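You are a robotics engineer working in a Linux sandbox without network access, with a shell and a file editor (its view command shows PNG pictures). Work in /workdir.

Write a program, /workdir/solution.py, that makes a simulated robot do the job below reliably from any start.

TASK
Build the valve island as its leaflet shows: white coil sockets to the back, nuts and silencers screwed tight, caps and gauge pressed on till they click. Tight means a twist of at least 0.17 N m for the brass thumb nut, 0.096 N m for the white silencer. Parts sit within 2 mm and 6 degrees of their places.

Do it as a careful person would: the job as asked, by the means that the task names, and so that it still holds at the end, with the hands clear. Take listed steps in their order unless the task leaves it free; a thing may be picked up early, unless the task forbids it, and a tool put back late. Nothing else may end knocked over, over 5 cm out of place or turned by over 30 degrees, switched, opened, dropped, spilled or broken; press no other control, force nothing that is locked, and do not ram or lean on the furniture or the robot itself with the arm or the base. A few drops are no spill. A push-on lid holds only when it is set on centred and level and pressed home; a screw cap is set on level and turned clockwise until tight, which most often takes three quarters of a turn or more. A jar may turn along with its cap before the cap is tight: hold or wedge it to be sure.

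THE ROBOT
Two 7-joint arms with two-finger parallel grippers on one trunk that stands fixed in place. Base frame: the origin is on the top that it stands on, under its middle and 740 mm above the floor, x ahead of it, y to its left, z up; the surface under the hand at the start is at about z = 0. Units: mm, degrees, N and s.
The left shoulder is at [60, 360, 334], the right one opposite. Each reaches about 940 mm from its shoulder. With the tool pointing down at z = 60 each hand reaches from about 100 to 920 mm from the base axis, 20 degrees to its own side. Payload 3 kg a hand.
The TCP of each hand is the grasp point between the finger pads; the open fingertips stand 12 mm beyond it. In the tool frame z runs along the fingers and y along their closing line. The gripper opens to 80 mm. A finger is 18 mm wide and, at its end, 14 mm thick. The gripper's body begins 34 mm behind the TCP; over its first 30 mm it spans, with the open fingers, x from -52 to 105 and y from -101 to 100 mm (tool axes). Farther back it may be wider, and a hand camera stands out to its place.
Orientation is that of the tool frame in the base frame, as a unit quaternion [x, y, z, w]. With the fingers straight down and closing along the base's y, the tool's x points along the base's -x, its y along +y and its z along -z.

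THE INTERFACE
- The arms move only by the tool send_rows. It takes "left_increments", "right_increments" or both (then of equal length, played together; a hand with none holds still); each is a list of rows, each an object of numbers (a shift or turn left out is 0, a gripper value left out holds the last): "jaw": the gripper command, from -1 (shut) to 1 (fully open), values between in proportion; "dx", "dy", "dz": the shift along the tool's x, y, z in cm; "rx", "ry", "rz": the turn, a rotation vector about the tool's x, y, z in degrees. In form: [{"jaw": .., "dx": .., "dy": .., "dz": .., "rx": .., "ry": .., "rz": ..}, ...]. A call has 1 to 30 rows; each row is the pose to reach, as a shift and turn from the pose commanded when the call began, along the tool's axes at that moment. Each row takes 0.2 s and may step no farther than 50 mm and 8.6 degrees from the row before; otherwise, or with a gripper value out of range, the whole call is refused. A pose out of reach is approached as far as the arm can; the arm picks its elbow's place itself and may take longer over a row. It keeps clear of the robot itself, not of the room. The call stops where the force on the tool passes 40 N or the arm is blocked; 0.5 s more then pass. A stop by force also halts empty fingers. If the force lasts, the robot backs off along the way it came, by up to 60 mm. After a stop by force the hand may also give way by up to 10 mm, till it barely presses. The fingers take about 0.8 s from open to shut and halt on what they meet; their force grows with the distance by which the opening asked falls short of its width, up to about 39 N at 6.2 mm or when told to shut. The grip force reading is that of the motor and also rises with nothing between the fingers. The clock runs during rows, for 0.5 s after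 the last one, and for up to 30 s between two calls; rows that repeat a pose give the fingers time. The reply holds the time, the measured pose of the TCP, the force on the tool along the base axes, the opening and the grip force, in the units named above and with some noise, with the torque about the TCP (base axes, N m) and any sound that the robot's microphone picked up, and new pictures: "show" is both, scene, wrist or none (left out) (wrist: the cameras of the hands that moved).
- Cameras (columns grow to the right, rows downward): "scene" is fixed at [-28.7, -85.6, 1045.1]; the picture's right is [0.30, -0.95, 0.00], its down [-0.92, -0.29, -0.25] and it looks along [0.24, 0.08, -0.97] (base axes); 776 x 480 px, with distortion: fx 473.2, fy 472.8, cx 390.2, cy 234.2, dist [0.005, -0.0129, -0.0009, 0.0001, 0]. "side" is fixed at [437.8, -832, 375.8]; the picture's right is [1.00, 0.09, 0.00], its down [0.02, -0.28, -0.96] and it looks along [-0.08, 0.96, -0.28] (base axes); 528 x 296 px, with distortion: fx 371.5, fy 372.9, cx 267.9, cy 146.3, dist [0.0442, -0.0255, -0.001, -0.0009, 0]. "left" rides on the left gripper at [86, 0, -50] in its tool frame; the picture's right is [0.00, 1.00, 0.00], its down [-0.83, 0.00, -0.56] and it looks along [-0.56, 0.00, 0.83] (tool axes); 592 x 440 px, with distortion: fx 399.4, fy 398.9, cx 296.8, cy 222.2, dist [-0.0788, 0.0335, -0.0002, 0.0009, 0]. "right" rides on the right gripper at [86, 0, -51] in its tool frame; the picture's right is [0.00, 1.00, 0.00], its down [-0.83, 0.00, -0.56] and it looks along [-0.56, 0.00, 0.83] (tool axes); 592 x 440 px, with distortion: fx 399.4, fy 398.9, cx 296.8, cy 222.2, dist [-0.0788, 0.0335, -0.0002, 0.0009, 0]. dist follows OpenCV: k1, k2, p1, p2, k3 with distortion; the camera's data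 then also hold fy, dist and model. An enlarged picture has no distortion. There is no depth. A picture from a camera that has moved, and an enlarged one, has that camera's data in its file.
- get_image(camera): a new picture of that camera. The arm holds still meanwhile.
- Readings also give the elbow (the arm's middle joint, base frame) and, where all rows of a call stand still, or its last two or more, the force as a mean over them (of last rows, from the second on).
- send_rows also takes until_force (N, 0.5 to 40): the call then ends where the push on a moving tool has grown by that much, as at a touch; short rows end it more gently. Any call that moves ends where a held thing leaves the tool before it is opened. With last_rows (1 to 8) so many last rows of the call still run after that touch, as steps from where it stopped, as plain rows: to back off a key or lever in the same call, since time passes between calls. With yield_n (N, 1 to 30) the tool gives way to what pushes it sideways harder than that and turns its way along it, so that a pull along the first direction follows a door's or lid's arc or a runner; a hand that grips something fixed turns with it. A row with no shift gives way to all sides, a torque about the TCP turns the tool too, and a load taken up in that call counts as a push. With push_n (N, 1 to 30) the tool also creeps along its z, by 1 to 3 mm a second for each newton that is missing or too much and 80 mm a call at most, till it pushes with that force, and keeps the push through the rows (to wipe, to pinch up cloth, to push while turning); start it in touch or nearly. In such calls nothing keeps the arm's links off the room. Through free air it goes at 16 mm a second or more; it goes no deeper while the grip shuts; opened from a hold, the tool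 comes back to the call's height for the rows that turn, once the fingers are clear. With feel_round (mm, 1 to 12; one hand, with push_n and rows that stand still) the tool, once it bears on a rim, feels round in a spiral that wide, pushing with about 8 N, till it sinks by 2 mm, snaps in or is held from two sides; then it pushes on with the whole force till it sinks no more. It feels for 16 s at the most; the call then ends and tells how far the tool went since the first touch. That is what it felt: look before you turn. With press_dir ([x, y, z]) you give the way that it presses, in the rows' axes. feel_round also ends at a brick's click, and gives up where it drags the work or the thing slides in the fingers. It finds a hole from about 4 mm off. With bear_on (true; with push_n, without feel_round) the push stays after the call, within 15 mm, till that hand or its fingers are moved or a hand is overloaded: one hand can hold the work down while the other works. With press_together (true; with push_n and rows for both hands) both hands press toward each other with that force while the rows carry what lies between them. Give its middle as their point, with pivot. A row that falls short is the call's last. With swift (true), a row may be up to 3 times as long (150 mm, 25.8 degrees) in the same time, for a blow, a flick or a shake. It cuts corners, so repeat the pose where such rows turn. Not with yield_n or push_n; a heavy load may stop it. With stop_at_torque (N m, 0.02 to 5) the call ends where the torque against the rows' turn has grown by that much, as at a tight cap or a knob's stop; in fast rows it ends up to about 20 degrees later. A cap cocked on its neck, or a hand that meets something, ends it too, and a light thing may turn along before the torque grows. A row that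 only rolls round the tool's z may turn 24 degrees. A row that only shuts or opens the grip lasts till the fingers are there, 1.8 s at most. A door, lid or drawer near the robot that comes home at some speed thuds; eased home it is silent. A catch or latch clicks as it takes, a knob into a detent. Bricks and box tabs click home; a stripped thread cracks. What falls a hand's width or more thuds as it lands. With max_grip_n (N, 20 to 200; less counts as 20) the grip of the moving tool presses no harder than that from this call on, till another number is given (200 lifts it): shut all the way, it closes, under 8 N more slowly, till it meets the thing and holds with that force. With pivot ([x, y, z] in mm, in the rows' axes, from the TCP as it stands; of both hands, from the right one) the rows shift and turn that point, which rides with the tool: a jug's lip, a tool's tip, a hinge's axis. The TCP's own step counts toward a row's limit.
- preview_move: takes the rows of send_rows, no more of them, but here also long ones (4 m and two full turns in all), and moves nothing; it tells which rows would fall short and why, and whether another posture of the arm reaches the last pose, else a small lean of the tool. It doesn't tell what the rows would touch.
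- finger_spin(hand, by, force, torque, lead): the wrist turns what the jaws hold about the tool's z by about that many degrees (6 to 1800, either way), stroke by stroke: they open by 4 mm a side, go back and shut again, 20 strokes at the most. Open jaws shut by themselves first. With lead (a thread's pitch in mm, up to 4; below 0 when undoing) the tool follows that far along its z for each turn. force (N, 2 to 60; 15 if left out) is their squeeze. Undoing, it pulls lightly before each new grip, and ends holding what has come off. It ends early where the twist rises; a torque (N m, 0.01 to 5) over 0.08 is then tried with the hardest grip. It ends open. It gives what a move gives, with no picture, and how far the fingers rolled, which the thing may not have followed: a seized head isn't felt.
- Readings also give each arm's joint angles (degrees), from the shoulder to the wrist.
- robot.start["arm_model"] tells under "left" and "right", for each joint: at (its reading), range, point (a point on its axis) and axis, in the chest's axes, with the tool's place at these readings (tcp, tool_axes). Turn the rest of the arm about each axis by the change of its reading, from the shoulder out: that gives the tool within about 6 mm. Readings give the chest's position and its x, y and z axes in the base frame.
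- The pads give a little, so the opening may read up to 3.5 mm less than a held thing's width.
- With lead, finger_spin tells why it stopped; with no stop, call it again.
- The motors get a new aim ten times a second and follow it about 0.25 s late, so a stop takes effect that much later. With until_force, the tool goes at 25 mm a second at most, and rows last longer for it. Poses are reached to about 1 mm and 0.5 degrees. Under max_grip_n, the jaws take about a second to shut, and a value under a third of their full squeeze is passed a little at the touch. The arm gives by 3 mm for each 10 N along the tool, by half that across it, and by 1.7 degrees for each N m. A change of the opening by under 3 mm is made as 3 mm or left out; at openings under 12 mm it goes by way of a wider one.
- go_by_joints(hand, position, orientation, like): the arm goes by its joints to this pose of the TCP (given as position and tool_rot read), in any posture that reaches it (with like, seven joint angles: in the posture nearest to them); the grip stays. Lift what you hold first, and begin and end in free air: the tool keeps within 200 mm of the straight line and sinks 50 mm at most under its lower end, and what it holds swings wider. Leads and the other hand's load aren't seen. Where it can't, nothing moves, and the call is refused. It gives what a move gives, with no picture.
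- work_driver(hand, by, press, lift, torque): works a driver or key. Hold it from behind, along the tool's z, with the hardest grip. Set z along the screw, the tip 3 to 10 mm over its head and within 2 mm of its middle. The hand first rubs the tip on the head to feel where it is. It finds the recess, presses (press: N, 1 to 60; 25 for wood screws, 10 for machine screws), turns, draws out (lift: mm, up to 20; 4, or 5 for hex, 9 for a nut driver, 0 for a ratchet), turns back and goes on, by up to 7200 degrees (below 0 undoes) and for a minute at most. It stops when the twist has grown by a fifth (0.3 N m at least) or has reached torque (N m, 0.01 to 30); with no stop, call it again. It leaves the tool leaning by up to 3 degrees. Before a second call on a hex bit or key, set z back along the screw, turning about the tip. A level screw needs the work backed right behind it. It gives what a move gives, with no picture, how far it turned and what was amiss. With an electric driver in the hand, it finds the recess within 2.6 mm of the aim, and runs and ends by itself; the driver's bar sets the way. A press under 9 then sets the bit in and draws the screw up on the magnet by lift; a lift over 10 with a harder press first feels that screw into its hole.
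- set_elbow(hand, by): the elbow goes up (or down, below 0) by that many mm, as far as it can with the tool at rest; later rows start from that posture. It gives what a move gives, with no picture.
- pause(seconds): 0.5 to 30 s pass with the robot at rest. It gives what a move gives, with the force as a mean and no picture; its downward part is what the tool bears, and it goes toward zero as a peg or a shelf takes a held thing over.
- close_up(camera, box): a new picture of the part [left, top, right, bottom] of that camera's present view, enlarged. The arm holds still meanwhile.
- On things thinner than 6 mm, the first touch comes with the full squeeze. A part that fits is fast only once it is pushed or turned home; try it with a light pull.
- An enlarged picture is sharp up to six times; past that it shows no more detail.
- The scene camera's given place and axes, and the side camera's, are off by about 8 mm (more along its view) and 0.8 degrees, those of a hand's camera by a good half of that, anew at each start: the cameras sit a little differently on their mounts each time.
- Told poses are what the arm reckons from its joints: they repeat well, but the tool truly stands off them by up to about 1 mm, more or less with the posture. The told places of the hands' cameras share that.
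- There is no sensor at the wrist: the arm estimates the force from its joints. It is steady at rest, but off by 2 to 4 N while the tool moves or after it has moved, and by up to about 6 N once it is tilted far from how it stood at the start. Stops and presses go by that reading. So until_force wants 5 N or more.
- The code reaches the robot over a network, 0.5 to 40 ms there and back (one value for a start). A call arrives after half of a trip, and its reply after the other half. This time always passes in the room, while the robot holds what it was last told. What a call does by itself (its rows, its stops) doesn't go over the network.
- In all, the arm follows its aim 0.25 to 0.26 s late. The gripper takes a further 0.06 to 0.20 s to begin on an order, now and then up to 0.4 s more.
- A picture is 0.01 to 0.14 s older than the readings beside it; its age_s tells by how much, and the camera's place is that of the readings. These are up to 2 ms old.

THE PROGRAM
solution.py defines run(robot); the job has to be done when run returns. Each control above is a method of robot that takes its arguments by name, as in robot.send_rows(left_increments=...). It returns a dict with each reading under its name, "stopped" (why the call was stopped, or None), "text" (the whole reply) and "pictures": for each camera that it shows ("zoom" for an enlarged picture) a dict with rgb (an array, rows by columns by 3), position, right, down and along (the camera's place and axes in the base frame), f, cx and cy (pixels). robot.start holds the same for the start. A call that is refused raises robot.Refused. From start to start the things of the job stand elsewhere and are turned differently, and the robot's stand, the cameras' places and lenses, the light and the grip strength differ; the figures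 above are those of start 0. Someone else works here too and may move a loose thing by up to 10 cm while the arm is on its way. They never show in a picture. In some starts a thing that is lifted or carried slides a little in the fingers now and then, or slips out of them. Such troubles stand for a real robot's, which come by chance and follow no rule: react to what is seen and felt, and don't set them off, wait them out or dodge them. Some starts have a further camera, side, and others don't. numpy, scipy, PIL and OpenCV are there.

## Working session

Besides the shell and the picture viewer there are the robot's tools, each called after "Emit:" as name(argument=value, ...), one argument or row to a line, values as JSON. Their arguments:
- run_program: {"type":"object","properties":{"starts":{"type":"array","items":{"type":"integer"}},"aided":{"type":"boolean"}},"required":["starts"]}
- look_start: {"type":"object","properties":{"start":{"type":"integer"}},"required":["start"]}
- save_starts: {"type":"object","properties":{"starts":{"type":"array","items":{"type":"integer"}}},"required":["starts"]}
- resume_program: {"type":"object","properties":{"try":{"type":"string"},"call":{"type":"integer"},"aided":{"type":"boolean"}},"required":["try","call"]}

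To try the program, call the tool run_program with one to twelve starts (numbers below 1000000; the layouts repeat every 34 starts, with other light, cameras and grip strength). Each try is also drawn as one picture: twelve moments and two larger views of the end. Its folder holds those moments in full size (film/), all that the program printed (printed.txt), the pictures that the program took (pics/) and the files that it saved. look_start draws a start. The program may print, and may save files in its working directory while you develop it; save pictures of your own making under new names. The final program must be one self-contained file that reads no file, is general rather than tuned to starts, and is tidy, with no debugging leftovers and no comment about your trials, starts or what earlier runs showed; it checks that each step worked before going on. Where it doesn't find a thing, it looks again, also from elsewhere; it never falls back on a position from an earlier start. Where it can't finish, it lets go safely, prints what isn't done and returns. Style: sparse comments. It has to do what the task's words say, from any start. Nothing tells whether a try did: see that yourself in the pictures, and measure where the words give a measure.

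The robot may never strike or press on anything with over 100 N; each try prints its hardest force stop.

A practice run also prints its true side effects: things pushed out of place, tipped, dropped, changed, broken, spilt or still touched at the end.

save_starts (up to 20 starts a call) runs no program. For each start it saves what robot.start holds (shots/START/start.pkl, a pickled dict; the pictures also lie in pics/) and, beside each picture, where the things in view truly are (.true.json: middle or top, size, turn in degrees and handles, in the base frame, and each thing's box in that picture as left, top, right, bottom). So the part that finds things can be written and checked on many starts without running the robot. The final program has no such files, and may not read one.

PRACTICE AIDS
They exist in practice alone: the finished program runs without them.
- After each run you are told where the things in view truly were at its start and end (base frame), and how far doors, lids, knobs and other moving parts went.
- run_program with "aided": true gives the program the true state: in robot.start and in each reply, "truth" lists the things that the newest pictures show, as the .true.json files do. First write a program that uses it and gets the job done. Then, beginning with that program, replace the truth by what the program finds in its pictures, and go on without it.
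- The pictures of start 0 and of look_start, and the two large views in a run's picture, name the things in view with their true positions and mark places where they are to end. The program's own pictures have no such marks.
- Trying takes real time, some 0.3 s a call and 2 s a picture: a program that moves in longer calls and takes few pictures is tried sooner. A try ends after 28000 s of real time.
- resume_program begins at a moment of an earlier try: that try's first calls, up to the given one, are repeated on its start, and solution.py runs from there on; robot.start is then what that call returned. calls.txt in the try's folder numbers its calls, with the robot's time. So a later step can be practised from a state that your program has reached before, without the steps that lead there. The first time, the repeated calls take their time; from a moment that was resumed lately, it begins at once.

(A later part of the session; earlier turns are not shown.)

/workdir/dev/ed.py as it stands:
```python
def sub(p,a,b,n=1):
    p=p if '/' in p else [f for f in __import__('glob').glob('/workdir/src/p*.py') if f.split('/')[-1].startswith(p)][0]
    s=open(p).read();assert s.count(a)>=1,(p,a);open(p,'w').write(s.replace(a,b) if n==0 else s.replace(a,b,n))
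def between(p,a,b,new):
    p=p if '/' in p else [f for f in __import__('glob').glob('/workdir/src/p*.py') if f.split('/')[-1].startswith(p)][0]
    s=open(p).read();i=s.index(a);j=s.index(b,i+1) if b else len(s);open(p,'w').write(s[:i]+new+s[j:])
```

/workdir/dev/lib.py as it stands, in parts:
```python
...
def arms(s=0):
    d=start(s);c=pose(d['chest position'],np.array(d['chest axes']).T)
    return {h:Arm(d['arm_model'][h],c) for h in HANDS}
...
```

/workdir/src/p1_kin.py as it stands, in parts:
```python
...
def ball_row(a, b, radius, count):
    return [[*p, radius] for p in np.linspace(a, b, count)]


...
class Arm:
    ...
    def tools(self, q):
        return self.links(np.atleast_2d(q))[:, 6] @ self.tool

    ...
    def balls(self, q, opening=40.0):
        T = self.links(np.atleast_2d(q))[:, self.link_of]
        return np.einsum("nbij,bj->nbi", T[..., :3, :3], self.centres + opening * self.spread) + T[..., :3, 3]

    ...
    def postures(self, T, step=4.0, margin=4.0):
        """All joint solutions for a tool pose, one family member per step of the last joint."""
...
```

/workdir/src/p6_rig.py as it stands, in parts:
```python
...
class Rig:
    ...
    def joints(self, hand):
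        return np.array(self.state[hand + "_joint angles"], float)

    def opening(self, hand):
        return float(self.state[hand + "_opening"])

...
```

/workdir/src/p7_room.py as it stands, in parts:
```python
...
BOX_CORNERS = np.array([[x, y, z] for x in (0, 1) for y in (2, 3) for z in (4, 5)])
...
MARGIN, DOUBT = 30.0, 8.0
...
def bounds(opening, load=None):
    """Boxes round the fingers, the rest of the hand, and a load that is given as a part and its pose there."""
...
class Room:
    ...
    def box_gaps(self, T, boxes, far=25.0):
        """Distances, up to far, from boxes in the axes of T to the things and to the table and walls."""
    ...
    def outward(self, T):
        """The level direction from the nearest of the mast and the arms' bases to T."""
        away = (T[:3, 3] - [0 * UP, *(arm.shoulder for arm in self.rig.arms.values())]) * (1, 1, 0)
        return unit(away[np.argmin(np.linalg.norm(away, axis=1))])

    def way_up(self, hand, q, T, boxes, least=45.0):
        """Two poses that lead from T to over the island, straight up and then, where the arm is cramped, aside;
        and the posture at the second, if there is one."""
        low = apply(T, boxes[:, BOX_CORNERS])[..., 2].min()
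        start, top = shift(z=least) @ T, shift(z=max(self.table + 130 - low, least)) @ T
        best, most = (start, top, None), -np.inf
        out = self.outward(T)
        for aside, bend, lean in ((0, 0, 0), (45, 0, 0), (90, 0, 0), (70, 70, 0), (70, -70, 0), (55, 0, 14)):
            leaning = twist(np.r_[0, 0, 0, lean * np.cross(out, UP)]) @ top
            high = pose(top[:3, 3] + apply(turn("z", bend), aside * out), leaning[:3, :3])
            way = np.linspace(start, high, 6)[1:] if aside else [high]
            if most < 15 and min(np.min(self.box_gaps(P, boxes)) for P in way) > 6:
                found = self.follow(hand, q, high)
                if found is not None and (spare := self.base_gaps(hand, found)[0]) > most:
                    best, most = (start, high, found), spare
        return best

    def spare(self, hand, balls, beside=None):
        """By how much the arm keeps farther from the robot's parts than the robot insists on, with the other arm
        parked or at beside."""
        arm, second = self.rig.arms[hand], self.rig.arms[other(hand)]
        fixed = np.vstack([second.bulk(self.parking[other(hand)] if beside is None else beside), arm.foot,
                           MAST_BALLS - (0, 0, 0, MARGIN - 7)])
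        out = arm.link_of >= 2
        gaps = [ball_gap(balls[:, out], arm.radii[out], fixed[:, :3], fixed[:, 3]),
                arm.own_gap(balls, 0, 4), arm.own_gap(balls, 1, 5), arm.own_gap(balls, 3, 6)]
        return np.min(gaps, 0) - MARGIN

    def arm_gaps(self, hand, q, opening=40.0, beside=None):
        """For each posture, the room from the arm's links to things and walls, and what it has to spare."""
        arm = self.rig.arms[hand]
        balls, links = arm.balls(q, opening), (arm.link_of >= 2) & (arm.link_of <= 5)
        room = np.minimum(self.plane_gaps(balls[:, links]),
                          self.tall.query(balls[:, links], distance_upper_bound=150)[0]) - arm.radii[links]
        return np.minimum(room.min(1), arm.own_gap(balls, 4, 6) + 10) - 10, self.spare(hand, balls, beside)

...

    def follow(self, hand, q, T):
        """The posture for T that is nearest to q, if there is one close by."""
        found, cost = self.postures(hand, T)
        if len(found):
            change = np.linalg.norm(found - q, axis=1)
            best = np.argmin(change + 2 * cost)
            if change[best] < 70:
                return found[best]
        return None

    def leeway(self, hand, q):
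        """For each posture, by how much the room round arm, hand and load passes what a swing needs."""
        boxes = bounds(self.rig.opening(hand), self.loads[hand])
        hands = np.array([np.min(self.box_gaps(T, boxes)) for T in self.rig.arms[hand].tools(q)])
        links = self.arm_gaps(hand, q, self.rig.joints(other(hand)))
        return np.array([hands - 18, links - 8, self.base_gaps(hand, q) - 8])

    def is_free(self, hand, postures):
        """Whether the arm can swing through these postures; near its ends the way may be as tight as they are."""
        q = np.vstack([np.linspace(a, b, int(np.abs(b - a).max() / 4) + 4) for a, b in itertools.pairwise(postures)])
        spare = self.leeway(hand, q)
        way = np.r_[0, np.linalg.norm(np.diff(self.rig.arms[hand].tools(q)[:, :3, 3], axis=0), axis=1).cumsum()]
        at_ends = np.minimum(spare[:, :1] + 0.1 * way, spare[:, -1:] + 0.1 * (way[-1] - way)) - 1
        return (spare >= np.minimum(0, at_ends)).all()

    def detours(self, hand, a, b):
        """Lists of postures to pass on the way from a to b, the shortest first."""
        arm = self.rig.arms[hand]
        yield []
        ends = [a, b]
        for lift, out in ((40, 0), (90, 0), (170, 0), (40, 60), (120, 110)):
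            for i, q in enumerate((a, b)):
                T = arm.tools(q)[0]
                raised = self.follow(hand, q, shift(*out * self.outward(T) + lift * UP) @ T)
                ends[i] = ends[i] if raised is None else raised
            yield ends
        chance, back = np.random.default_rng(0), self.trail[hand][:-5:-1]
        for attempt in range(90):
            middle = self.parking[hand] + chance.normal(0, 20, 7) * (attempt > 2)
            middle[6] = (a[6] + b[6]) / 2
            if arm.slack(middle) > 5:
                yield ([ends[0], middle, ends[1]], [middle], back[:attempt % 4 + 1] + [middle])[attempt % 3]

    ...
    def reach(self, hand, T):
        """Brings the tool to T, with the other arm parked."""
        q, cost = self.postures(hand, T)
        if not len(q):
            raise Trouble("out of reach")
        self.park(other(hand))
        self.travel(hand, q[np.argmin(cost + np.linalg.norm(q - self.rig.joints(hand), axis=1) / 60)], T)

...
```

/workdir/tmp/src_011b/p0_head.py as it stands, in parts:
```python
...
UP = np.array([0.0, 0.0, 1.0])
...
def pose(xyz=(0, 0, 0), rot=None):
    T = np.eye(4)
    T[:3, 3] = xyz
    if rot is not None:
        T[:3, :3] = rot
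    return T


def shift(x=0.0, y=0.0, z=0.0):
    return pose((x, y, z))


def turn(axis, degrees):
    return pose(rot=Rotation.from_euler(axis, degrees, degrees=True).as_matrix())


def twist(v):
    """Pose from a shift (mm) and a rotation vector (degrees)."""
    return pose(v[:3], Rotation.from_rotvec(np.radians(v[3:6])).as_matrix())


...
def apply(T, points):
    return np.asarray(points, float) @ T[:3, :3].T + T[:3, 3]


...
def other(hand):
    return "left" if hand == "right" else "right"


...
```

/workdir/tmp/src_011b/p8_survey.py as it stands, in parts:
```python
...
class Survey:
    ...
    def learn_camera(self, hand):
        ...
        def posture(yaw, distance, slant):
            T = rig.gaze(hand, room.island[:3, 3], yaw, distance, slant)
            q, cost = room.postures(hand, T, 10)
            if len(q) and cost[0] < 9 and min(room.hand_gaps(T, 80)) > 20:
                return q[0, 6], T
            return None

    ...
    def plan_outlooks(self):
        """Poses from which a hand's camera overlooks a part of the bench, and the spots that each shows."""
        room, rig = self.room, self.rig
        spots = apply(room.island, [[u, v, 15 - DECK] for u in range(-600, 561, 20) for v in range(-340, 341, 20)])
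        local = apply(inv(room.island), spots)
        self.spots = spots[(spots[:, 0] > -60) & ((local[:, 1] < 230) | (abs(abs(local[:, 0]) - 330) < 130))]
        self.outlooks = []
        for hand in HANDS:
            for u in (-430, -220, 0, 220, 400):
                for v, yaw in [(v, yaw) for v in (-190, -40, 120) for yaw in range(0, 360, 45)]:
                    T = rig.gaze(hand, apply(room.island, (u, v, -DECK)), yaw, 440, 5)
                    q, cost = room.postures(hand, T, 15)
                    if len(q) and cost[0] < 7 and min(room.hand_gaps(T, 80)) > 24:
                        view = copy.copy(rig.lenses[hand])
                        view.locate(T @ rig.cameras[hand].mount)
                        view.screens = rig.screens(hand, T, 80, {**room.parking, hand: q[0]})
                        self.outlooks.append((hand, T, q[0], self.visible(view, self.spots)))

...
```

```bash
cd /workdir/dev; cat mock.py t6.py; cat fitb4.py | head -80
```

```text
"""Kinematic stand-in for the robot with a flat-shaded renderer, for catching logic errors offline."""
from lib import *
RGB={None:(150,150,140),'black':(40,40,37),'white':(190,188,175),'orange':(184,103,47),'red':(136,48,40),'green':(49,106,69),'blue':(50,80,127),'brass':(135,100,45),'yellow':(169,137,32)}
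ALIAS={'orange seal plate':'seal','black blanking block':'block','clamp bar':'bar','solenoid coil':'coil','brass thumb nut':'nut','yellow coil cap':'cap'}
def sharp():
    for x in SHAPES.values(): x.rounding=0.
def truth_pose(t):
    n=ALIAS.get(t['name'],t['name']);R=turn('z',t['yaw'])
    return n,shift(*t['centre'])@R@shift(*-SHAPES[n].middle)
def faces(solid):
    if not hasattr(solid,'F'):
        solid.F=[]
        for p in solid.planes:
            c=solid.corners[abs(solid.corners@p[:3]+p[3])<2e-3];c=np.unique(c.round(4),axis=0)
            if len(c)<3: continue
            a=unit(c[0]-c.mean(0));b=np.cross(p[:3],a);d=c-c.mean(0);solid.F.append((c[np.argsort(np.arctan2(d@b,d@a))],p[:3]))
    return solid.F
def render(view,items,island,rng):
    K=2;H,W=view.height*K,view.width*K
    if not hasattr(view.camera,'rays'):
        g=np.stack(np.meshgrid((np.arange(W)+.5)/K-.5,(np.arange(H)+.5)/K-.5),-1).reshape(-1,1,2)
        xy=cv2.undistortPoints((g-view.centre)/view.focal,np.eye(3),view.dist).reshape(H,W,2);view.camera.rays=np.dstack([xy,np.ones((H,W))]).astype(np.float32)
    F=view.frame;r=view.camera.rays@F[:3,:3].T.astype(np.float32);eye=F[:3,3]
    z=np.where(r[...,2]<-1e-3,-eye[2]/np.minimum(r[...,2],-1e-3),1e4).astype(np.float32)
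    B=inv(island);p=(r*z[...,None]+eye.astype(np.float32))@B[:2,:3].T.astype(np.float32)+B[:2,3].astype(np.float32)
    im=np.empty((H,W,3),np.float32);im[:]=(150,145,125)
    im[(abs(p[...,0])<405)&(p[...,1]>-115)&(p[...,1]<420)]=(78,86,88);im[(p[...,0]>425)&(p[...,1]>-115)&(p[...,1]<420)]=(90,100,68)
    def poly(X,n,col,bias=0):
        if (apply(inv(F),X)[:,2]<8).any() or n@(eye-X[0])<=0: return
        X=np.vstack([np.linspace(a,b,int(np.linalg.norm(b-a)/15)+1,endpoint=False) for a,b in zip(X,np.roll(X,-1,0))])
        uv=(view.project(X)+.5)*K-.5;lo=np.maximum(np.floor(uv.min(0)),0).astype(int);hi=np.minimum(np.ceil(uv.max(0))+1,(W,H)).astype(int)
        if (hi<=lo).any(): return
        m=np.zeros((hi[1]-lo[1],hi[0]-lo[0]),np.uint8);cv2.fillPoly(m,[((uv-lo)*16).round().astype(np.int32)],1,shift=4)
        S=np.s_[lo[1]:hi[1],lo[0]:hi[0]];d=(n@(X[0]-eye))/np.minimum(r[S]@n.astype(np.float32),-1e-4)-bias
        m=(m>0)&(d<z[S]);z[S][m]=d[m];im[S][m]=col
    for name,shape,T in items:
        c=apply(T,shape.middle)
        if shape.radius<60 and not view.inside(view.project(c),-150): continue
        for s in shape.solids:
            col=np.array(RGB[s.colour]if name not in('leaflet','finger','rack') else {'leaflet':(200,198,185),'finger':(45,42,40),'rack':(120,120,110)}[name],float)
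            for c,n in faces(s):
                n=T[:3,:3]@n;poly(apply(T,c),n,col*(.72+.28*n[2]+.12*n[1]+.06*n[0]))
        h=shape.edges[shape.edge_tones==1]
        for k in range(0,len(h)-15,16): poly(apply(T,h[k:k+16,0]),T[:3,:3]@h[k,2],(14,14,14),.6)
    im=cv2.GaussianBlur(cv2.resize(im,(view.width,view.height),interpolation=cv2.INTER_AREA),(0,0),.7)
    return np.clip(im+rng.normal(0,1.5,im.shape),0,255).astype(np.uint8)
class Mock:
    class Refused(Exception): pass
    def __init__(s,n,extra=None):
        s.start=start(n);s.A=arms(n);s.rng=np.random.default_rng(n);s.t=0;s.n=0;s.pics=0
        s.q={h:np.array(s.start[h+'_joint angles']) for h in HANDS};s.T={h:s.A[h].tools(s.q[h])[0] for h in HANDS};s.op=dict.fromkeys(HANDS,80.);s.held=dict.fromkeys(HANDS)
        M=pickle.load(open('/workdir/tmp/Ms.pkl','rb'))[n] if n!=4 else shift(290,420,0)
        s.M=shift(290,M[1,3],28)@turn('z',-90);s.things=[Thing('manifold',s.M),Thing('fittings',s.M),Thing('leaflet',s.M@shift(0,215,-28)),Thing('leaflet',s.M@shift(691,213,-28))]
        s.things+=[Thing(*truth_pose(t)) for t in things(n)]
        S=[t for t in s.things if t.name=='seal'];s.things.append(Thing('rack',shift(*np.mean([t.T[:2,3] for t in S],0),0)@turn('z',yaw_of(S[0].T))))
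        def free(name,R,box):
            for i in range(999):
                t=Thing(name,s.M@shift(s.rng.uniform(*box[:2]),s.rng.uniform(*box[2:]),-28)@turn('z',s.rng.uniform(-30,30) if name=='holder' else s.rng.uniform(0,360))@R);t.T=resting(t.shape,t.T,0)
                if t.T[0,3]>110 and all(o.shape.depth(apply(inv(o.T)@t.T,t.shape.cloud)).min()>4 for o in s.things): s.things.append(t);return t
        H=free('holder',np.eye(4),(200,300,60,190));free('gauge',np.eye(4),(250,400,-100,280))
        for i in range(3-sum(t.name=='cap' for t in s.things)): free('cap',np.eye(4),(0,400,-150,200))
        free('silencer',KINDS['silencer'].fallen[0],(-100,250,-150,190))
        if n%2: free('silencer',KINDS['silencer'].fallen[0],(-100,250,-150,190))
        else: s.things.append(Thing('silencer',H.T@shift(z=15)))
        s.cam={}
        for h in HANDS:
            v=View(s.start['pictures'][h],Camera());v.camera.fix=twist(s.rng.normal(0,1,6)*(4,4,4,.4,.4,.4))
            T=pose(s.start[h+'_position'],Rotation.from_quat(s.start[h+'_tool_rot']).as_matrix());s.cam[h]=(v,inv(T)@v.told)
        os.makedirs('pics',exist_ok=True);os.system('rm -f pics/*')
        for c,p in s.start['pictures'].items(): cv2.imwrite('pics/0000_%s.png'%c,p['rgb'][:,:,::-1]);json.dump({},open('pics/0000_%s.json'%c,'w'))
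        s.hits=[];s.slips=list(extra or [])
    def reply(s,dt=0,stopped=None,**k):
        s.t+=dt;s.n+=1;r=dict(time_s=s.t,stopped=stopped,text='',pictures={},**k)
        for h in HANDS:
            r.update({h+'_position':s.T[h][:3,3].tolist(),h+'_tool_rot':Rotation.from_matrix(s.T[h][:3,:3]).as_quat().tolist(),h+'_joint angles':s.q[h].tolist(),h+'_opening':s.op[h],h+'_gripper_force':40. if s.held[h] else 0.,h+'_wrist_force':[0,0,0],h+'_wrist_torque':[0,0,0]})
        return r
    def put(s,h,T,like):
        q=s.A[h].postures(T,1.,.2)
        if not len(q): return False
        s.q[h]=q[np.argmin(np.linalg.norm(q-like,axis=1))];s.T[h]=T
        if s.held[h]:
            t=s.held[h][0];z=t.T[2,3];t.T=T@s.held[h][1]
            if z<60<t.T[2,3] and t.name in s.slips:
                s.slips.remove(t.name);F=[np.eye(4)]*(t.name not in IN_HOLDER)+KINDS[t.name].fallen;s.held[h]=None;s.op[h]=0.;c=t.centre
                for i in range(999):
                    t.T=Rest(t,np.r_[c[:2]+s.rng.normal(0,25,2),0],0).lay(turn('z',s.rng.uniform(0,360))@F[s.rng.integers(len(F))]) if i==0 else shift(*c[:2]+s.rng.normal(0,25,2)-t.centre[:2])@t.T
                    if all(o is t or o.shape.depth(apply(inv(o.T)@t.T,t.shape.cloud)).min()>2 for o in s.things): break
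                _dbg('  MOCK drop',t.name,t.centre.round(),round(tilt_of(t.T)))
        return True
    def go_by_joints(s,hand,position,orientation,like):
        q=s.q[hand]
        if not s.put(hand,pose(position,Rotation.from_quat(orientation).as_matrix()),np.array(like)): raise s.Refused('no posture')
        return s.reply(.8+abs(q-s.q[hand]).max()/50)
    def preview_move(s,**k): return {'text':''}
    def get_image(s,camera):
        r=s.shoot(camera);p=r['pictures'][camera];f='pics/%04d_%s.'%(s.n,camera)
        cv2.imwrite(f+'png',p['rgb'][:,:,::-1]);json.dump({'position':list(map(float,p['position']))},open(f+'json','w'));return r
    def shoot(s,camera):
        if camera=='scene':
            if 'scene' not in s.cam: s.cam['scene']=View(s.start['pictures']['scene'],Camera())
            r=s.reply();r['pictures']={'scene':{**s.start['pictures']['scene'],'rgb':render(s.cam['scene'],[(t.name,t.shape,t.T) for t in s.things],s.M,s.rng)}};return r
        v,m=s.cam[camera];v.told=s.T[camera]@m;v.locate();s.pics+=1
        items=[(t.name,t.shape,t.T) for t in s.things]+[('finger',SHAPES['finger'],s.T[camera]@turn('z',a)@shift(y=s.op[camera]/2+1)) for a in(0,180)]
        p=dict(s.start['pictures'][camera]);p.update(rgb=render(v,items,s.M,s.rng),position=v.told[:3,3],right=v.told[:3,0],down=v.told[:3,1],along=v.told[:3,2])
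        r=s.reply();r['pictures']={camera:p};return r
    def pause(s,seconds): return s.reply(seconds)
    def hit(s,h,what):
        T=s.T[h];B=np.vstack([finger_boxes(s.op[h]+1.5),BODY])
        for t in s.things:
            if s.held[h] and t is s.held[h][0]: continue
            if np.linalg.norm(t.centre-T[:3,3])>t.shape.radius+300: continue
            p=apply(inv(T)@t.T,t.shape.cloud)
            for i,b in enumerate(B):
                if (np.maximum(b[::2]-p,p-b[1::2]).max(1)<-.5).any(): s.hits.append((s.n,what,t.name,i));return
    def grip(s,h,w):
        T=s.T[h]
        if s.held[h] and w>s.op[h]:
            t=s.held[h][0];s.held[h]=None
            if tilt_of(t.T)<6:
                lv=[z for z in (0,15,18,28,33,65,73,93) if -13<t.T[2,3]-z<8]
                t.T=shift(*t.T[:2,3],min(lv,key=lambda z:abs(t.T[2,3]-z-(5 if t.name=='seal' else 1))) if lv else t.T[2,3])@turn('z',yaw_of(t.T))
            else:
                tl=min([0]+[tilt_of(R) for R in KINDS[t.name].fallen],key=lambda a:abs(a-tilt_of(t.T)));t.T=Rest(t,np.r_[t.centre[:2],0],tl).settled(t.T)
        elif not s.held[h] and w<s.op[h]:
            for t in s.things:
                if t.name not in KINDS: continue
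                p=apply(inv(T)@t.T,t.shape.cloud);p=p[(abs(p[:,0])<9)&(p[:,2]<12)&(p[:,2]>-8)&(abs(p[:,1])<s.op[h]/2+1)]
                if len(p) and np.ptp(p[:,1])>w:
                    s.held[h]=(t,shift(y=-(p[:,1].max()+p[:,1].min())/2)@inv(T)@t.T);w=np.ptp(p[:,1])-.8;break
        s.op[h]=w
    def send_rows(s,left_increments=None,right_increments=None,**k):
        h,rows=('left',left_increments) if left_increments else ('right',right_increments);T0=s.T[h];assert len(rows)<=30
        last=np.zeros(6)
        for i,r in enumerate(rows):
            v=np.array([r.get(x,0) for x in ROW_KEYS])*(10,10,10,1,1,1);d=untwist(inv(twist(last))@twist(v));last=v
            if np.linalg.norm(d[:3])>50 or np.linalg.norm(d[3:])>(24.01 if np.linalg.norm(d[:5])<1e-6 else 8.6): raise s.Refused('row too long')
            if (i%5==4 or i==len(rows)-1) and v.any():
                if not s.put(h,T0@twist(v),s.q[h]): s.hits.append((s.n,'short'))
            if 'jaw' in r: s.grip(h,40*(r['jaw']+1))
        press=k.get('until_force',0)>10
        if press: s.put(h,T0,s.q[h])
        s.hit(h,'rows');return s.reply(.2*len(rows)+.5,heard='snap' if press else None)
    def finger_spin(s,hand,by,**k):
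        if s.held[hand]: s.grip(hand,s.op[hand]+8)
        t=min([t for t in s.things if t.name in('nut','silencer')],key=lambda t:np.linalg.norm(t.centre-s.T[hand][:3,3]));t.T[2,3]=28 if t.name=='silencer' else 73
        r=s.reply(3,'the twist');r['fingers rolled']=2;return r
"""Whole program on the mock."""
from mock import *
os.makedirs('/workdir/tmp/m',exist_ok=True)
exec(compile(open('/workdir/dev/logwrap.py').read(),'logwrap','exec'))
sharp()
for n in eval(sys.argv[1]):
    d=f'/workdir/tmp/m/{n}';os.makedirs(d,exist_ok=True);os.chdir(d);os.system('rm -f dbg.txt states.pkl')
    import mock;mock._dbg=_dbg;m=Mock(n,sys.argv[2:]);run(m);print(n,'calls',m.n,'pics',m.pics,'t',round(m.t),'hits',m.hits[:8],flush=True)
from lib import *
import collections
A=arms(0);np.set_printoptions(precision=0)
def load():
    D=[]
    for d in sorted(glob.glob('/workdir/runs/01[2-9]_*/probe.pkl')):
        with open(d,'rb') as f:
            while True:
                try: D.append(pickle.load(f))
                except Exception: break
    return D
D=[r for r in load() if r['kind']!='trouble' and 'T' in r and 'q0' in r and 'q' in r]
S=[]
for r in D:
    edge='meet' in r['text'] and not r['stopped'] and np.linalg.norm((r['aim']-r['T'])[:3,3])>2.5
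    S.append((r['h'],r['q'],r['qo'],r['op'],edge,r['kind']));S.append((r['h'],r['q0'],r['qo'],r['op'],False,r['kind']))
for h,T,op,q0,qo,kind in pickle.load(open('/workdir/tmp/low.pkl','rb')):
    q=A[h].postures(T,3.,0.)
    if len(q) and np.linalg.norm(q-q0,axis=1).min()<60: S.append((h,q[np.argmin(np.linalg.norm(q-q0,axis=1))],qo,op,True,kind))
# link -1 foot, 0..6 links, 7 hand (tool axes), 8/9 fingers, 10 mast
M=[(-1,*b) for b in FOOT_BALLS]+[(i,*b) for i,r in enumerate(LINK_BALLS) for b in r]+[(7,*b) for b in HAND_BALLS]+[(8,*b) for b in FINGER_BALLS]+[(10,0,0,2000,1)]
S=[x for x in S if x[5]!='mast']
M=np.array(M,float);L=M[:,0].astype(int);P0=M[:,1:].copy()
def frames(h,q,op):
    a=A[h];l=a.links(q[None])[0];sh=shift(*a.shoulder);T=l[6]@a.tool
    return [*(l@sh),T,T@shift(y=op/2),T@turn('z',180)@shift(y=op/2),np.eye(4),sh]
idx=np.r_[np.arange(len(L)),np.where(L==8)[0]];lk=np.r_[L,[9]*(L==8).sum()]
mov=np.where((lk>=2)&(lk<10))[0];own=np.where((lk<=4)|(lk==10))[0];oth=np.where(lk<=3)[0]
ok=np.c_[(lk[own][None]==10)|(np.minimum(lk[mov],7)[:,None]-lk[own][None]>=int(os.environ.get('SEP',4))),np.ones((len(mov),len(oth)),bool)]
FA=np.array([np.array(frames(h,q,op))[lk] for h,q,qo,op,*_ in S]);FO=np.array([np.array(frames(other(h),qo,80))[lk[oth]] for h,q,qo,op,*_ in S])
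F1=FA[:,mov];F2=np.concatenate([FA[:,own],FO],1);i1=idx[mov];i2=np.r_[idx[own],idx[oth]];E=np.array([s[4] for s in S])
def gaps(P):
    a=np.einsum('nbij,bj->nbi',F1[...,:3,:3],P[i1,:3])+F1[...,:3,3];b=np.einsum('nbij,bj->nbi',F2[...,:3,:3],P[i2,:3])+F2[...,:3,3]
    d=np.sqrt(np.maximum((a*a).sum(2)[:,:,None]+(b*b).sum(2)[:,None]-2*a@b.transpose(0,2,1),0))-P[i1,3][:,None]-P[i2,3];d[:,~ok]=999
    k=d.reshape(len(d),-1).argmin(1);i,j=np.unravel_index(k,ok.shape);n=np.arange(len(d));return d[n,i,j]-30,i,j,unit(a[n,i]-b[n,j])
P=P0.copy()
for it in range(53):
    g,i,j,u=gaps(P);use=np.where(E|(g<0))[0];J=np.zeros((len(use),len(P),4));n=np.arange(len(use))
    J[n,i1[i[use]],:3]+=np.einsum('ni,nij->nj',u[use],F1[use,i[use],:3,:3]);J[n,i2[j[use]],:3]-=np.einsum('ni,nij->nj',u[use],F2[use,j[use],:3,:3]);J[n,i1[i[use]],3]-=1;J[n,i2[j[use]],3]-=1
    J=J.reshape(len(use),-1);w=1/(1+(g[use]/max(6,20-it/2))**2)*np.where(g[use]<0,1.5,1);pr=np.where(L==10,.01,.08).repeat(4)*np.tile([1,1,1,4],len(P))
    P-=.6*np.linalg.solve((J.T*w)@J+np.diag(pr+.3),(J.T*w)@g[use]+pr*(P-P0).ravel()).reshape(-1,4)
    if it%13==0: print(it,np.percentile(g[E],[1,5,25,50,75,95,99]),np.percentile(g[~E],[0,1]))
g,i,j,u=gaps(P);G=collections.defaultdict(list)
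for n in np.where(E|(g<-3))[0]: G[int(L[i1[i[n]]]),int(L[i2[j[n]]]),'o'*int(j[n]>=len(own))].append(g[n])
print('; '.join(f'{k} {len(v)} {np.percentile(v,[0,10,90,100])}' for k,v in sorted(G.items())))
cnt=np.bincount(np.r_[i1[i[E]],i2[j[E]]],minlength=len(P))
print('; '.join(f'{l}{p.round().astype(int).tolist()}x{c}' for l,p,c in zip(L,P,cnt)))
pickle.dump((L,P),open('/workdir/tmp/balls.pkl','wb'))
```

```bash
cd /workdir/dev; timeout 300 python3 fitb4.py; timeout 200 python3 t106.py
```

```text
0 [-21. -14.  -4.   0.   4.   9.  14.] [-41. -33.]
13 [-10.  -6.  -2.   1.   3.   8.  14.] [-13.  -5.]
26 [-9. -6. -1.  1.  4.  8. 14.] [-13.  -5.]
39 [-10.  -6.  -1.   1.   4.   9.  14.] [-13.  -4.]
52 [-10.  -6.  -1.   1.   4.   9.  14.] [-13.  -4.]
(4, 0, '') 58 [-5. -2.  5.  9.]; (4, 0, 'o') 30 [-4. -3.  2.  5.]; (4, 1, 'o') 5 [ 2.  2. 13. 15.]; (5, 0, '') 49 [-4. -3.  5.  7.]; (5, 0, 'o') 23 [-2. -0.  3.  4.]; (5, 1, '') 91 [-3. -2.  7. 19.]; (5, 1, 'o') 14 [-10.  -6.   1.   8.]; (7, -1, '') 250 [-12.  -7.   7.  47.]; (7, -1, 'o') 482 [-11.  -3.   7.  64.]; (7, 0, '') 21 [-5. -4.  8. 10.]; (7, 0, 'o') 55 [-10.  -3.   3.   7.]; (7, 1, '') 15 [-4. -1. 20. 22.]; (7, 1, 'o') 17 [-3. -2.  2.  4.]; (8, -1, '') 197 [-18.  -6.   5.  14.]; (8, -1, 'o') 205 [-13.  -2.   7.  62.]; (8, 0, 'o') 1 [1. 1. 1. 1.]
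-1[4, 4, -277, 73]x234; -1[3, 1, -231, 76]x816; -1[-68, 2, -259, 73]x59; 0[-2, -1, -147, 40]x19; 0[-18, 13, -60, 45]x4; 0[-6, 6, 11, 55]x13; 0[-8, -81, 10, 42]x171; 0[-8, -75, -20, 34]x27; 1[0, 75, 19, 53]x141; 1[0, 0, 70, 56]x0; 1[0, 0, 140, 56]x0; 1[0, 37, 70, 56]x0; 2[0, 0, 250, 56]x0; 2[82, 0, 316, 56]x0; 2[80, 52, 317, 55]x0; 2[41, 28, 283, 56]x0; 3[82, -56, 316, 56]x0; 3[5, 0, 386, 55]x0; 3[41, -28, 350, 56]x0; 4[0, 0, 490, 55]x0; 4[64, 25, 508, 52]x57; 4[-5, 14, 626, 34]x0; 4[8, 94, 720, 30]x34; 5[11, 0, 709, 61]x104; 5[-44, 0, 700, 46]x0; 5[-83, 1, 663, 42]x33; 5[-76, -3, 703, 51]x40; 7[2, 6, -143, 41]x6; 7[2, -63, -104, 29]x9; 7[-6, 78, -112, 19]x8; 7[0, -68, -86, 26]x0; 7[0, -23, -86, 26]x0; 7[0, 23, -86, 26]x0; 7[5, 65, -84, 26]x4; 7[2, -79, -50, 20]x146; 7[0, -41, -52, 19]x0; 7[0, 0, -52, 19]x0; 7[0, 41, -52, 19]x0; 7[-1, 86, -44, 16]x133; 7[100, -10, -57, 1]x175; 7[106, 10, -61, -2]x83; 7[105, 5, -54, -4]x114; 7[-16, 0, -62, 38]x151; 8[0, 8, 2, 11]x387; 8[0, 12, -22, 12]x0; 10[0, 0, 2000, 1]x0
ofoot 253 [-21. -12.  -1.   3.   6.  10.  15.]
oarm 158 [-24. -12.  -5.  -2.   1.   6.  12.]
L2 103 [-5. -3. -0.  1.  6. 16. 21.]
foot 249 [-30. -13.  -6.  -1.   3.   9.  13.]
L1 132 [-37. -21. -11.  -5.   3.   9.  18.]
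mast 7 [-6. -5. -1.  1.  4.  4.  4.]
[-99, -8, 0, 8, 16, 24, 40, 60, 80, 100, 999]
ofoot [   0    0    0    0    1   18   53  158  197 4955] [  0   0   0   0   0   8  38  52  37 191]
oarm [   0    3   15   26   40  123  211  228  223 4513] [  5  35  38   9  10  22  33   5   0 169]
foot [   0    0    2    4    8   29   35   57   52 5195] [  1   4   1   1   7   7   3  26  19 257]
mast [   0    0    1    2    5   26   48   70  104 5126] [  9   0  18  15   7   9  30   3  14 221]
L1 [   2    0    7    6   11   36  106  142  239 4833] [  0   1   9   2   1   9  28  25  23 228]
L2 [   0    0    5   16   22   73  122  131  196 4817] [  0   1   9   6   3  11  34  13  22 227]
L4 [   0    0    5    9   10   61   69  110  138 4980] [  0   1   9   5   3   9  31  10  12 246]
L5phys [   0    0    2    2    1 1715 3662    0    0    0] [  0   0   1   0   1  97 227   0   0   0]
```

```bash
cd /workdir/dev; cat > e2.py <<'EOF'
from ed import *
between('p1','FOOT_BALLS = ','# The camera mast','''FOOT_BALLS = np.array([[4, 0, -277, 73], [3, 0, -231, 76], [-68, 0, -259, 73]], float)
LINK_BALLS = [[[-2, 0, -147, 40], [-14, 10, -62, 45], [-6, 6, 11, 55], [-8, -81, 10, 42], [-8, -75, -20, 34]],
              [[0, 75, 19, 53], [0, 0, 70, 56], [0, 0, 140, 56], [0, 37, 70, 56]],
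              [[0, 0, 250, 56], [82, 0, 316, 56], [80, 52, 317, 55], [41, 28, 283, 56]],
              [[82, -56, 316, 56], [5, 0, 386, 55], [41, -28, 350, 56]],
              [[0, 0, 490, 55], [20, 10, 547, 48], [-3, 35, 625, 38], [8, 92, 720, 33]],
              [[11, 0, 709, 61], [-44, 0, 700, 46], [-83, 0, 663, 42], [-76, 0, 703, 51]]]
# The same in tool axes for the flange, the gripper's body, the camera, the back plate and a shut finger.
HAND_BALLS = ([[0, 0, -142, 41]] + ball_row((0, -70, -108), (0, 70, -108), 24, 2)
              + ball_row((0, -67, -86), (0, 67, -86), 26, 4) + ball_row((0, -82, -48), (0, 82, -48), 18, 5)
              + [[100, -10, -58, 2], [100, 10, -58, 2], [-16, 0, -62, 38]])
FINGER_BALLS = np.array([[0, 8, 2, 11], [0, 12, -22, 12]], float)
''')
EOF
python3 e2.py; timeout 200 python3 t106.py | head -7
```

```text
ofoot 274 [-14.  -9.  -2.   1.   5.   9.  12.]
oarm 136 [-11.  -5.  -2.  -0.   1.   4.  11.]
L2 105 [-3. -3. -1.  1.  4. 13. 22.]
foot 255 [-20. -11.  -5.  -1.   2.   8.  12.]
L1 125 [-24. -12.  -4.  -0.   4.  10.  20.]
mast 7 [-6. -5. -1.  1.  3.  4.  4.]
[-99, -8, 0, 8, 16, 24, 40, 60, 80, 100, 999]
```

```bash
cd /workdir/dev; cat > e3.py <<'EOF'
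from ed import *
between('p7','    def way_up(','    def spare(','''    def way_up(self, hand, q, T, opening, load, least=45.0):
        """Two poses that lead from T to over the island, straight up and then, where the arm is cramped, aside;
        and the posture at the second, if there is one."""
        arm, boxes, out = self.rig.arms[hand], bounds(opening, load), self.outward(T)
        low = apply(T, boxes[:, BOX_CORNERS])[..., 2].min()
        start, top = shift(z=least) @ T, shift(z=max(self.table + 130 - low, least)) @ T
        best, most = (start, top, None), -np.inf
        for aside, bend, lean in ((0, 0, 0), (45, 0, 0), (90, 0, 0), (70, 70, 0), (70, -70, 0), (55, 0, 14)):
            leaning = twist(np.r_[0, 0, 0, lean * np.cross(out, UP)]) @ top
            high = pose(top[:3, 3] + apply(turn("z", bend), aside * out), leaning[:3, :3])
            way = np.linspace(start, high, 6)[1:] if aside else [high]
            if most < 2 * DOUBT and min(np.min(self.box_gaps(P, boxes)) for P in way) > 6:
                found = self.follow(hand, q, high, opening)
                if found is not None and (spare := self.spare(hand, arm.balls(found, opening))[0]) > most:
                    best, most = (start, high, found), spare
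        return best

''')
sub('p7','''    def follow(self, hand, q, T):''','''    def follow(self, hand, q, T, opening):''')
sub('p7','found, cost = self.postures(hand, T)\n        if len(found)','found, cost, _ = self.postures(hand, T, 0, opening)\n        if len(found)')
between('p7','        boxes = bounds(self.rig.opening(hand), self.loads[hand])','    def is_free','''        opening = self.rig.opening(hand)
        boxes = bounds(opening, self.loads[hand])
        hands = np.array([np.min(self.box_gaps(T, boxes)) for T in self.rig.arms[hand].tools(q)])
        links, spare = self.arm_gaps(hand, q, opening, self.rig.joints(other(hand)))
        return np.array([hands - 18, links - 8, spare - 2 * DOUBT])

''')
sub('p7','shift(*out * self.outward(T) + lift * UP) @ T)','shift(*out * self.outward(T) + lift * UP) @ T, self.rig.opening(hand))')
sub('p7','q, cost = self.postures(hand, T)\n        if not len(q):\n            raise','q, cost, _ = self.postures(hand, T)\n        if not len(q):\n            raise')
sub('p8','q, cost = room.postures(hand, T, 10)','q, cost, _ = room.postures(hand, T, 10)')
sub('p8','q, cost = room.postures(hand, T, 15)','q, cost, _ = room.postures(hand, T, 15)')
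sub('p9','q, cost = room.postures(hand, T, 10)','q, cost, _ = room.postures(hand, T, 10)')
EOF
python3 e3.py; cd ../runs; grep -h TROUBLE 011_*/dbg.txt | cut -d' ' -f2- | sed 's/ *TROUBLE//' | cut -c1-90 | sort | uniq -c | sort -rn | head -40; grep -c "cannot go down" 011_*/dbg.txt
```

```text
    218  go_by_joints was refused: it found no way there; nothing moved
     44  the arm cannot go down there
     21  the robot declines all ways for the arm
     10  the arm was stopped on its way
      4  there is no free way for the arm
      4  the silencer slipped out of the fingers
      4  the green valve slipped out of the fingers
      3  the coil slipped out of the fingers
      3  the block slipped out of the fingers
      2  the red valve slipped out of the fingers
      2  the nut was not gripped
      2  the nut slipped out of the fingers
      2  the nut is not where it was
      2  the hand met something at the silencer
      2  the bar is not home
      1  the silencer is not where it was
      1  the red valve is not where it was
      1  the nut could not be turned (the force on the tool passed its limit at 40 N (the readings
      1  the nut could not be turned (the arm was blocked (arm near the robot's body); the command
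      1  the hand met something at the nut
      1  the block is not where it was
      1  the block does not go in
      1  no way to set the green valve down
      1  no room for the fingers at the green valve
011_start39/dbg.txt:13
011_start42/dbg.txt:5
011_start44/dbg.txt:8
011_start45/dbg.txt:2
011_start47/dbg.txt:2
011_start48/dbg.txt:1
011_start49/dbg.txt:6
011_start53/dbg.txt:6
011_start55/dbg.txt:0
011_start56/dbg.txt:1
011_start57/dbg.txt:0
011_start58/dbg.txt:0
```

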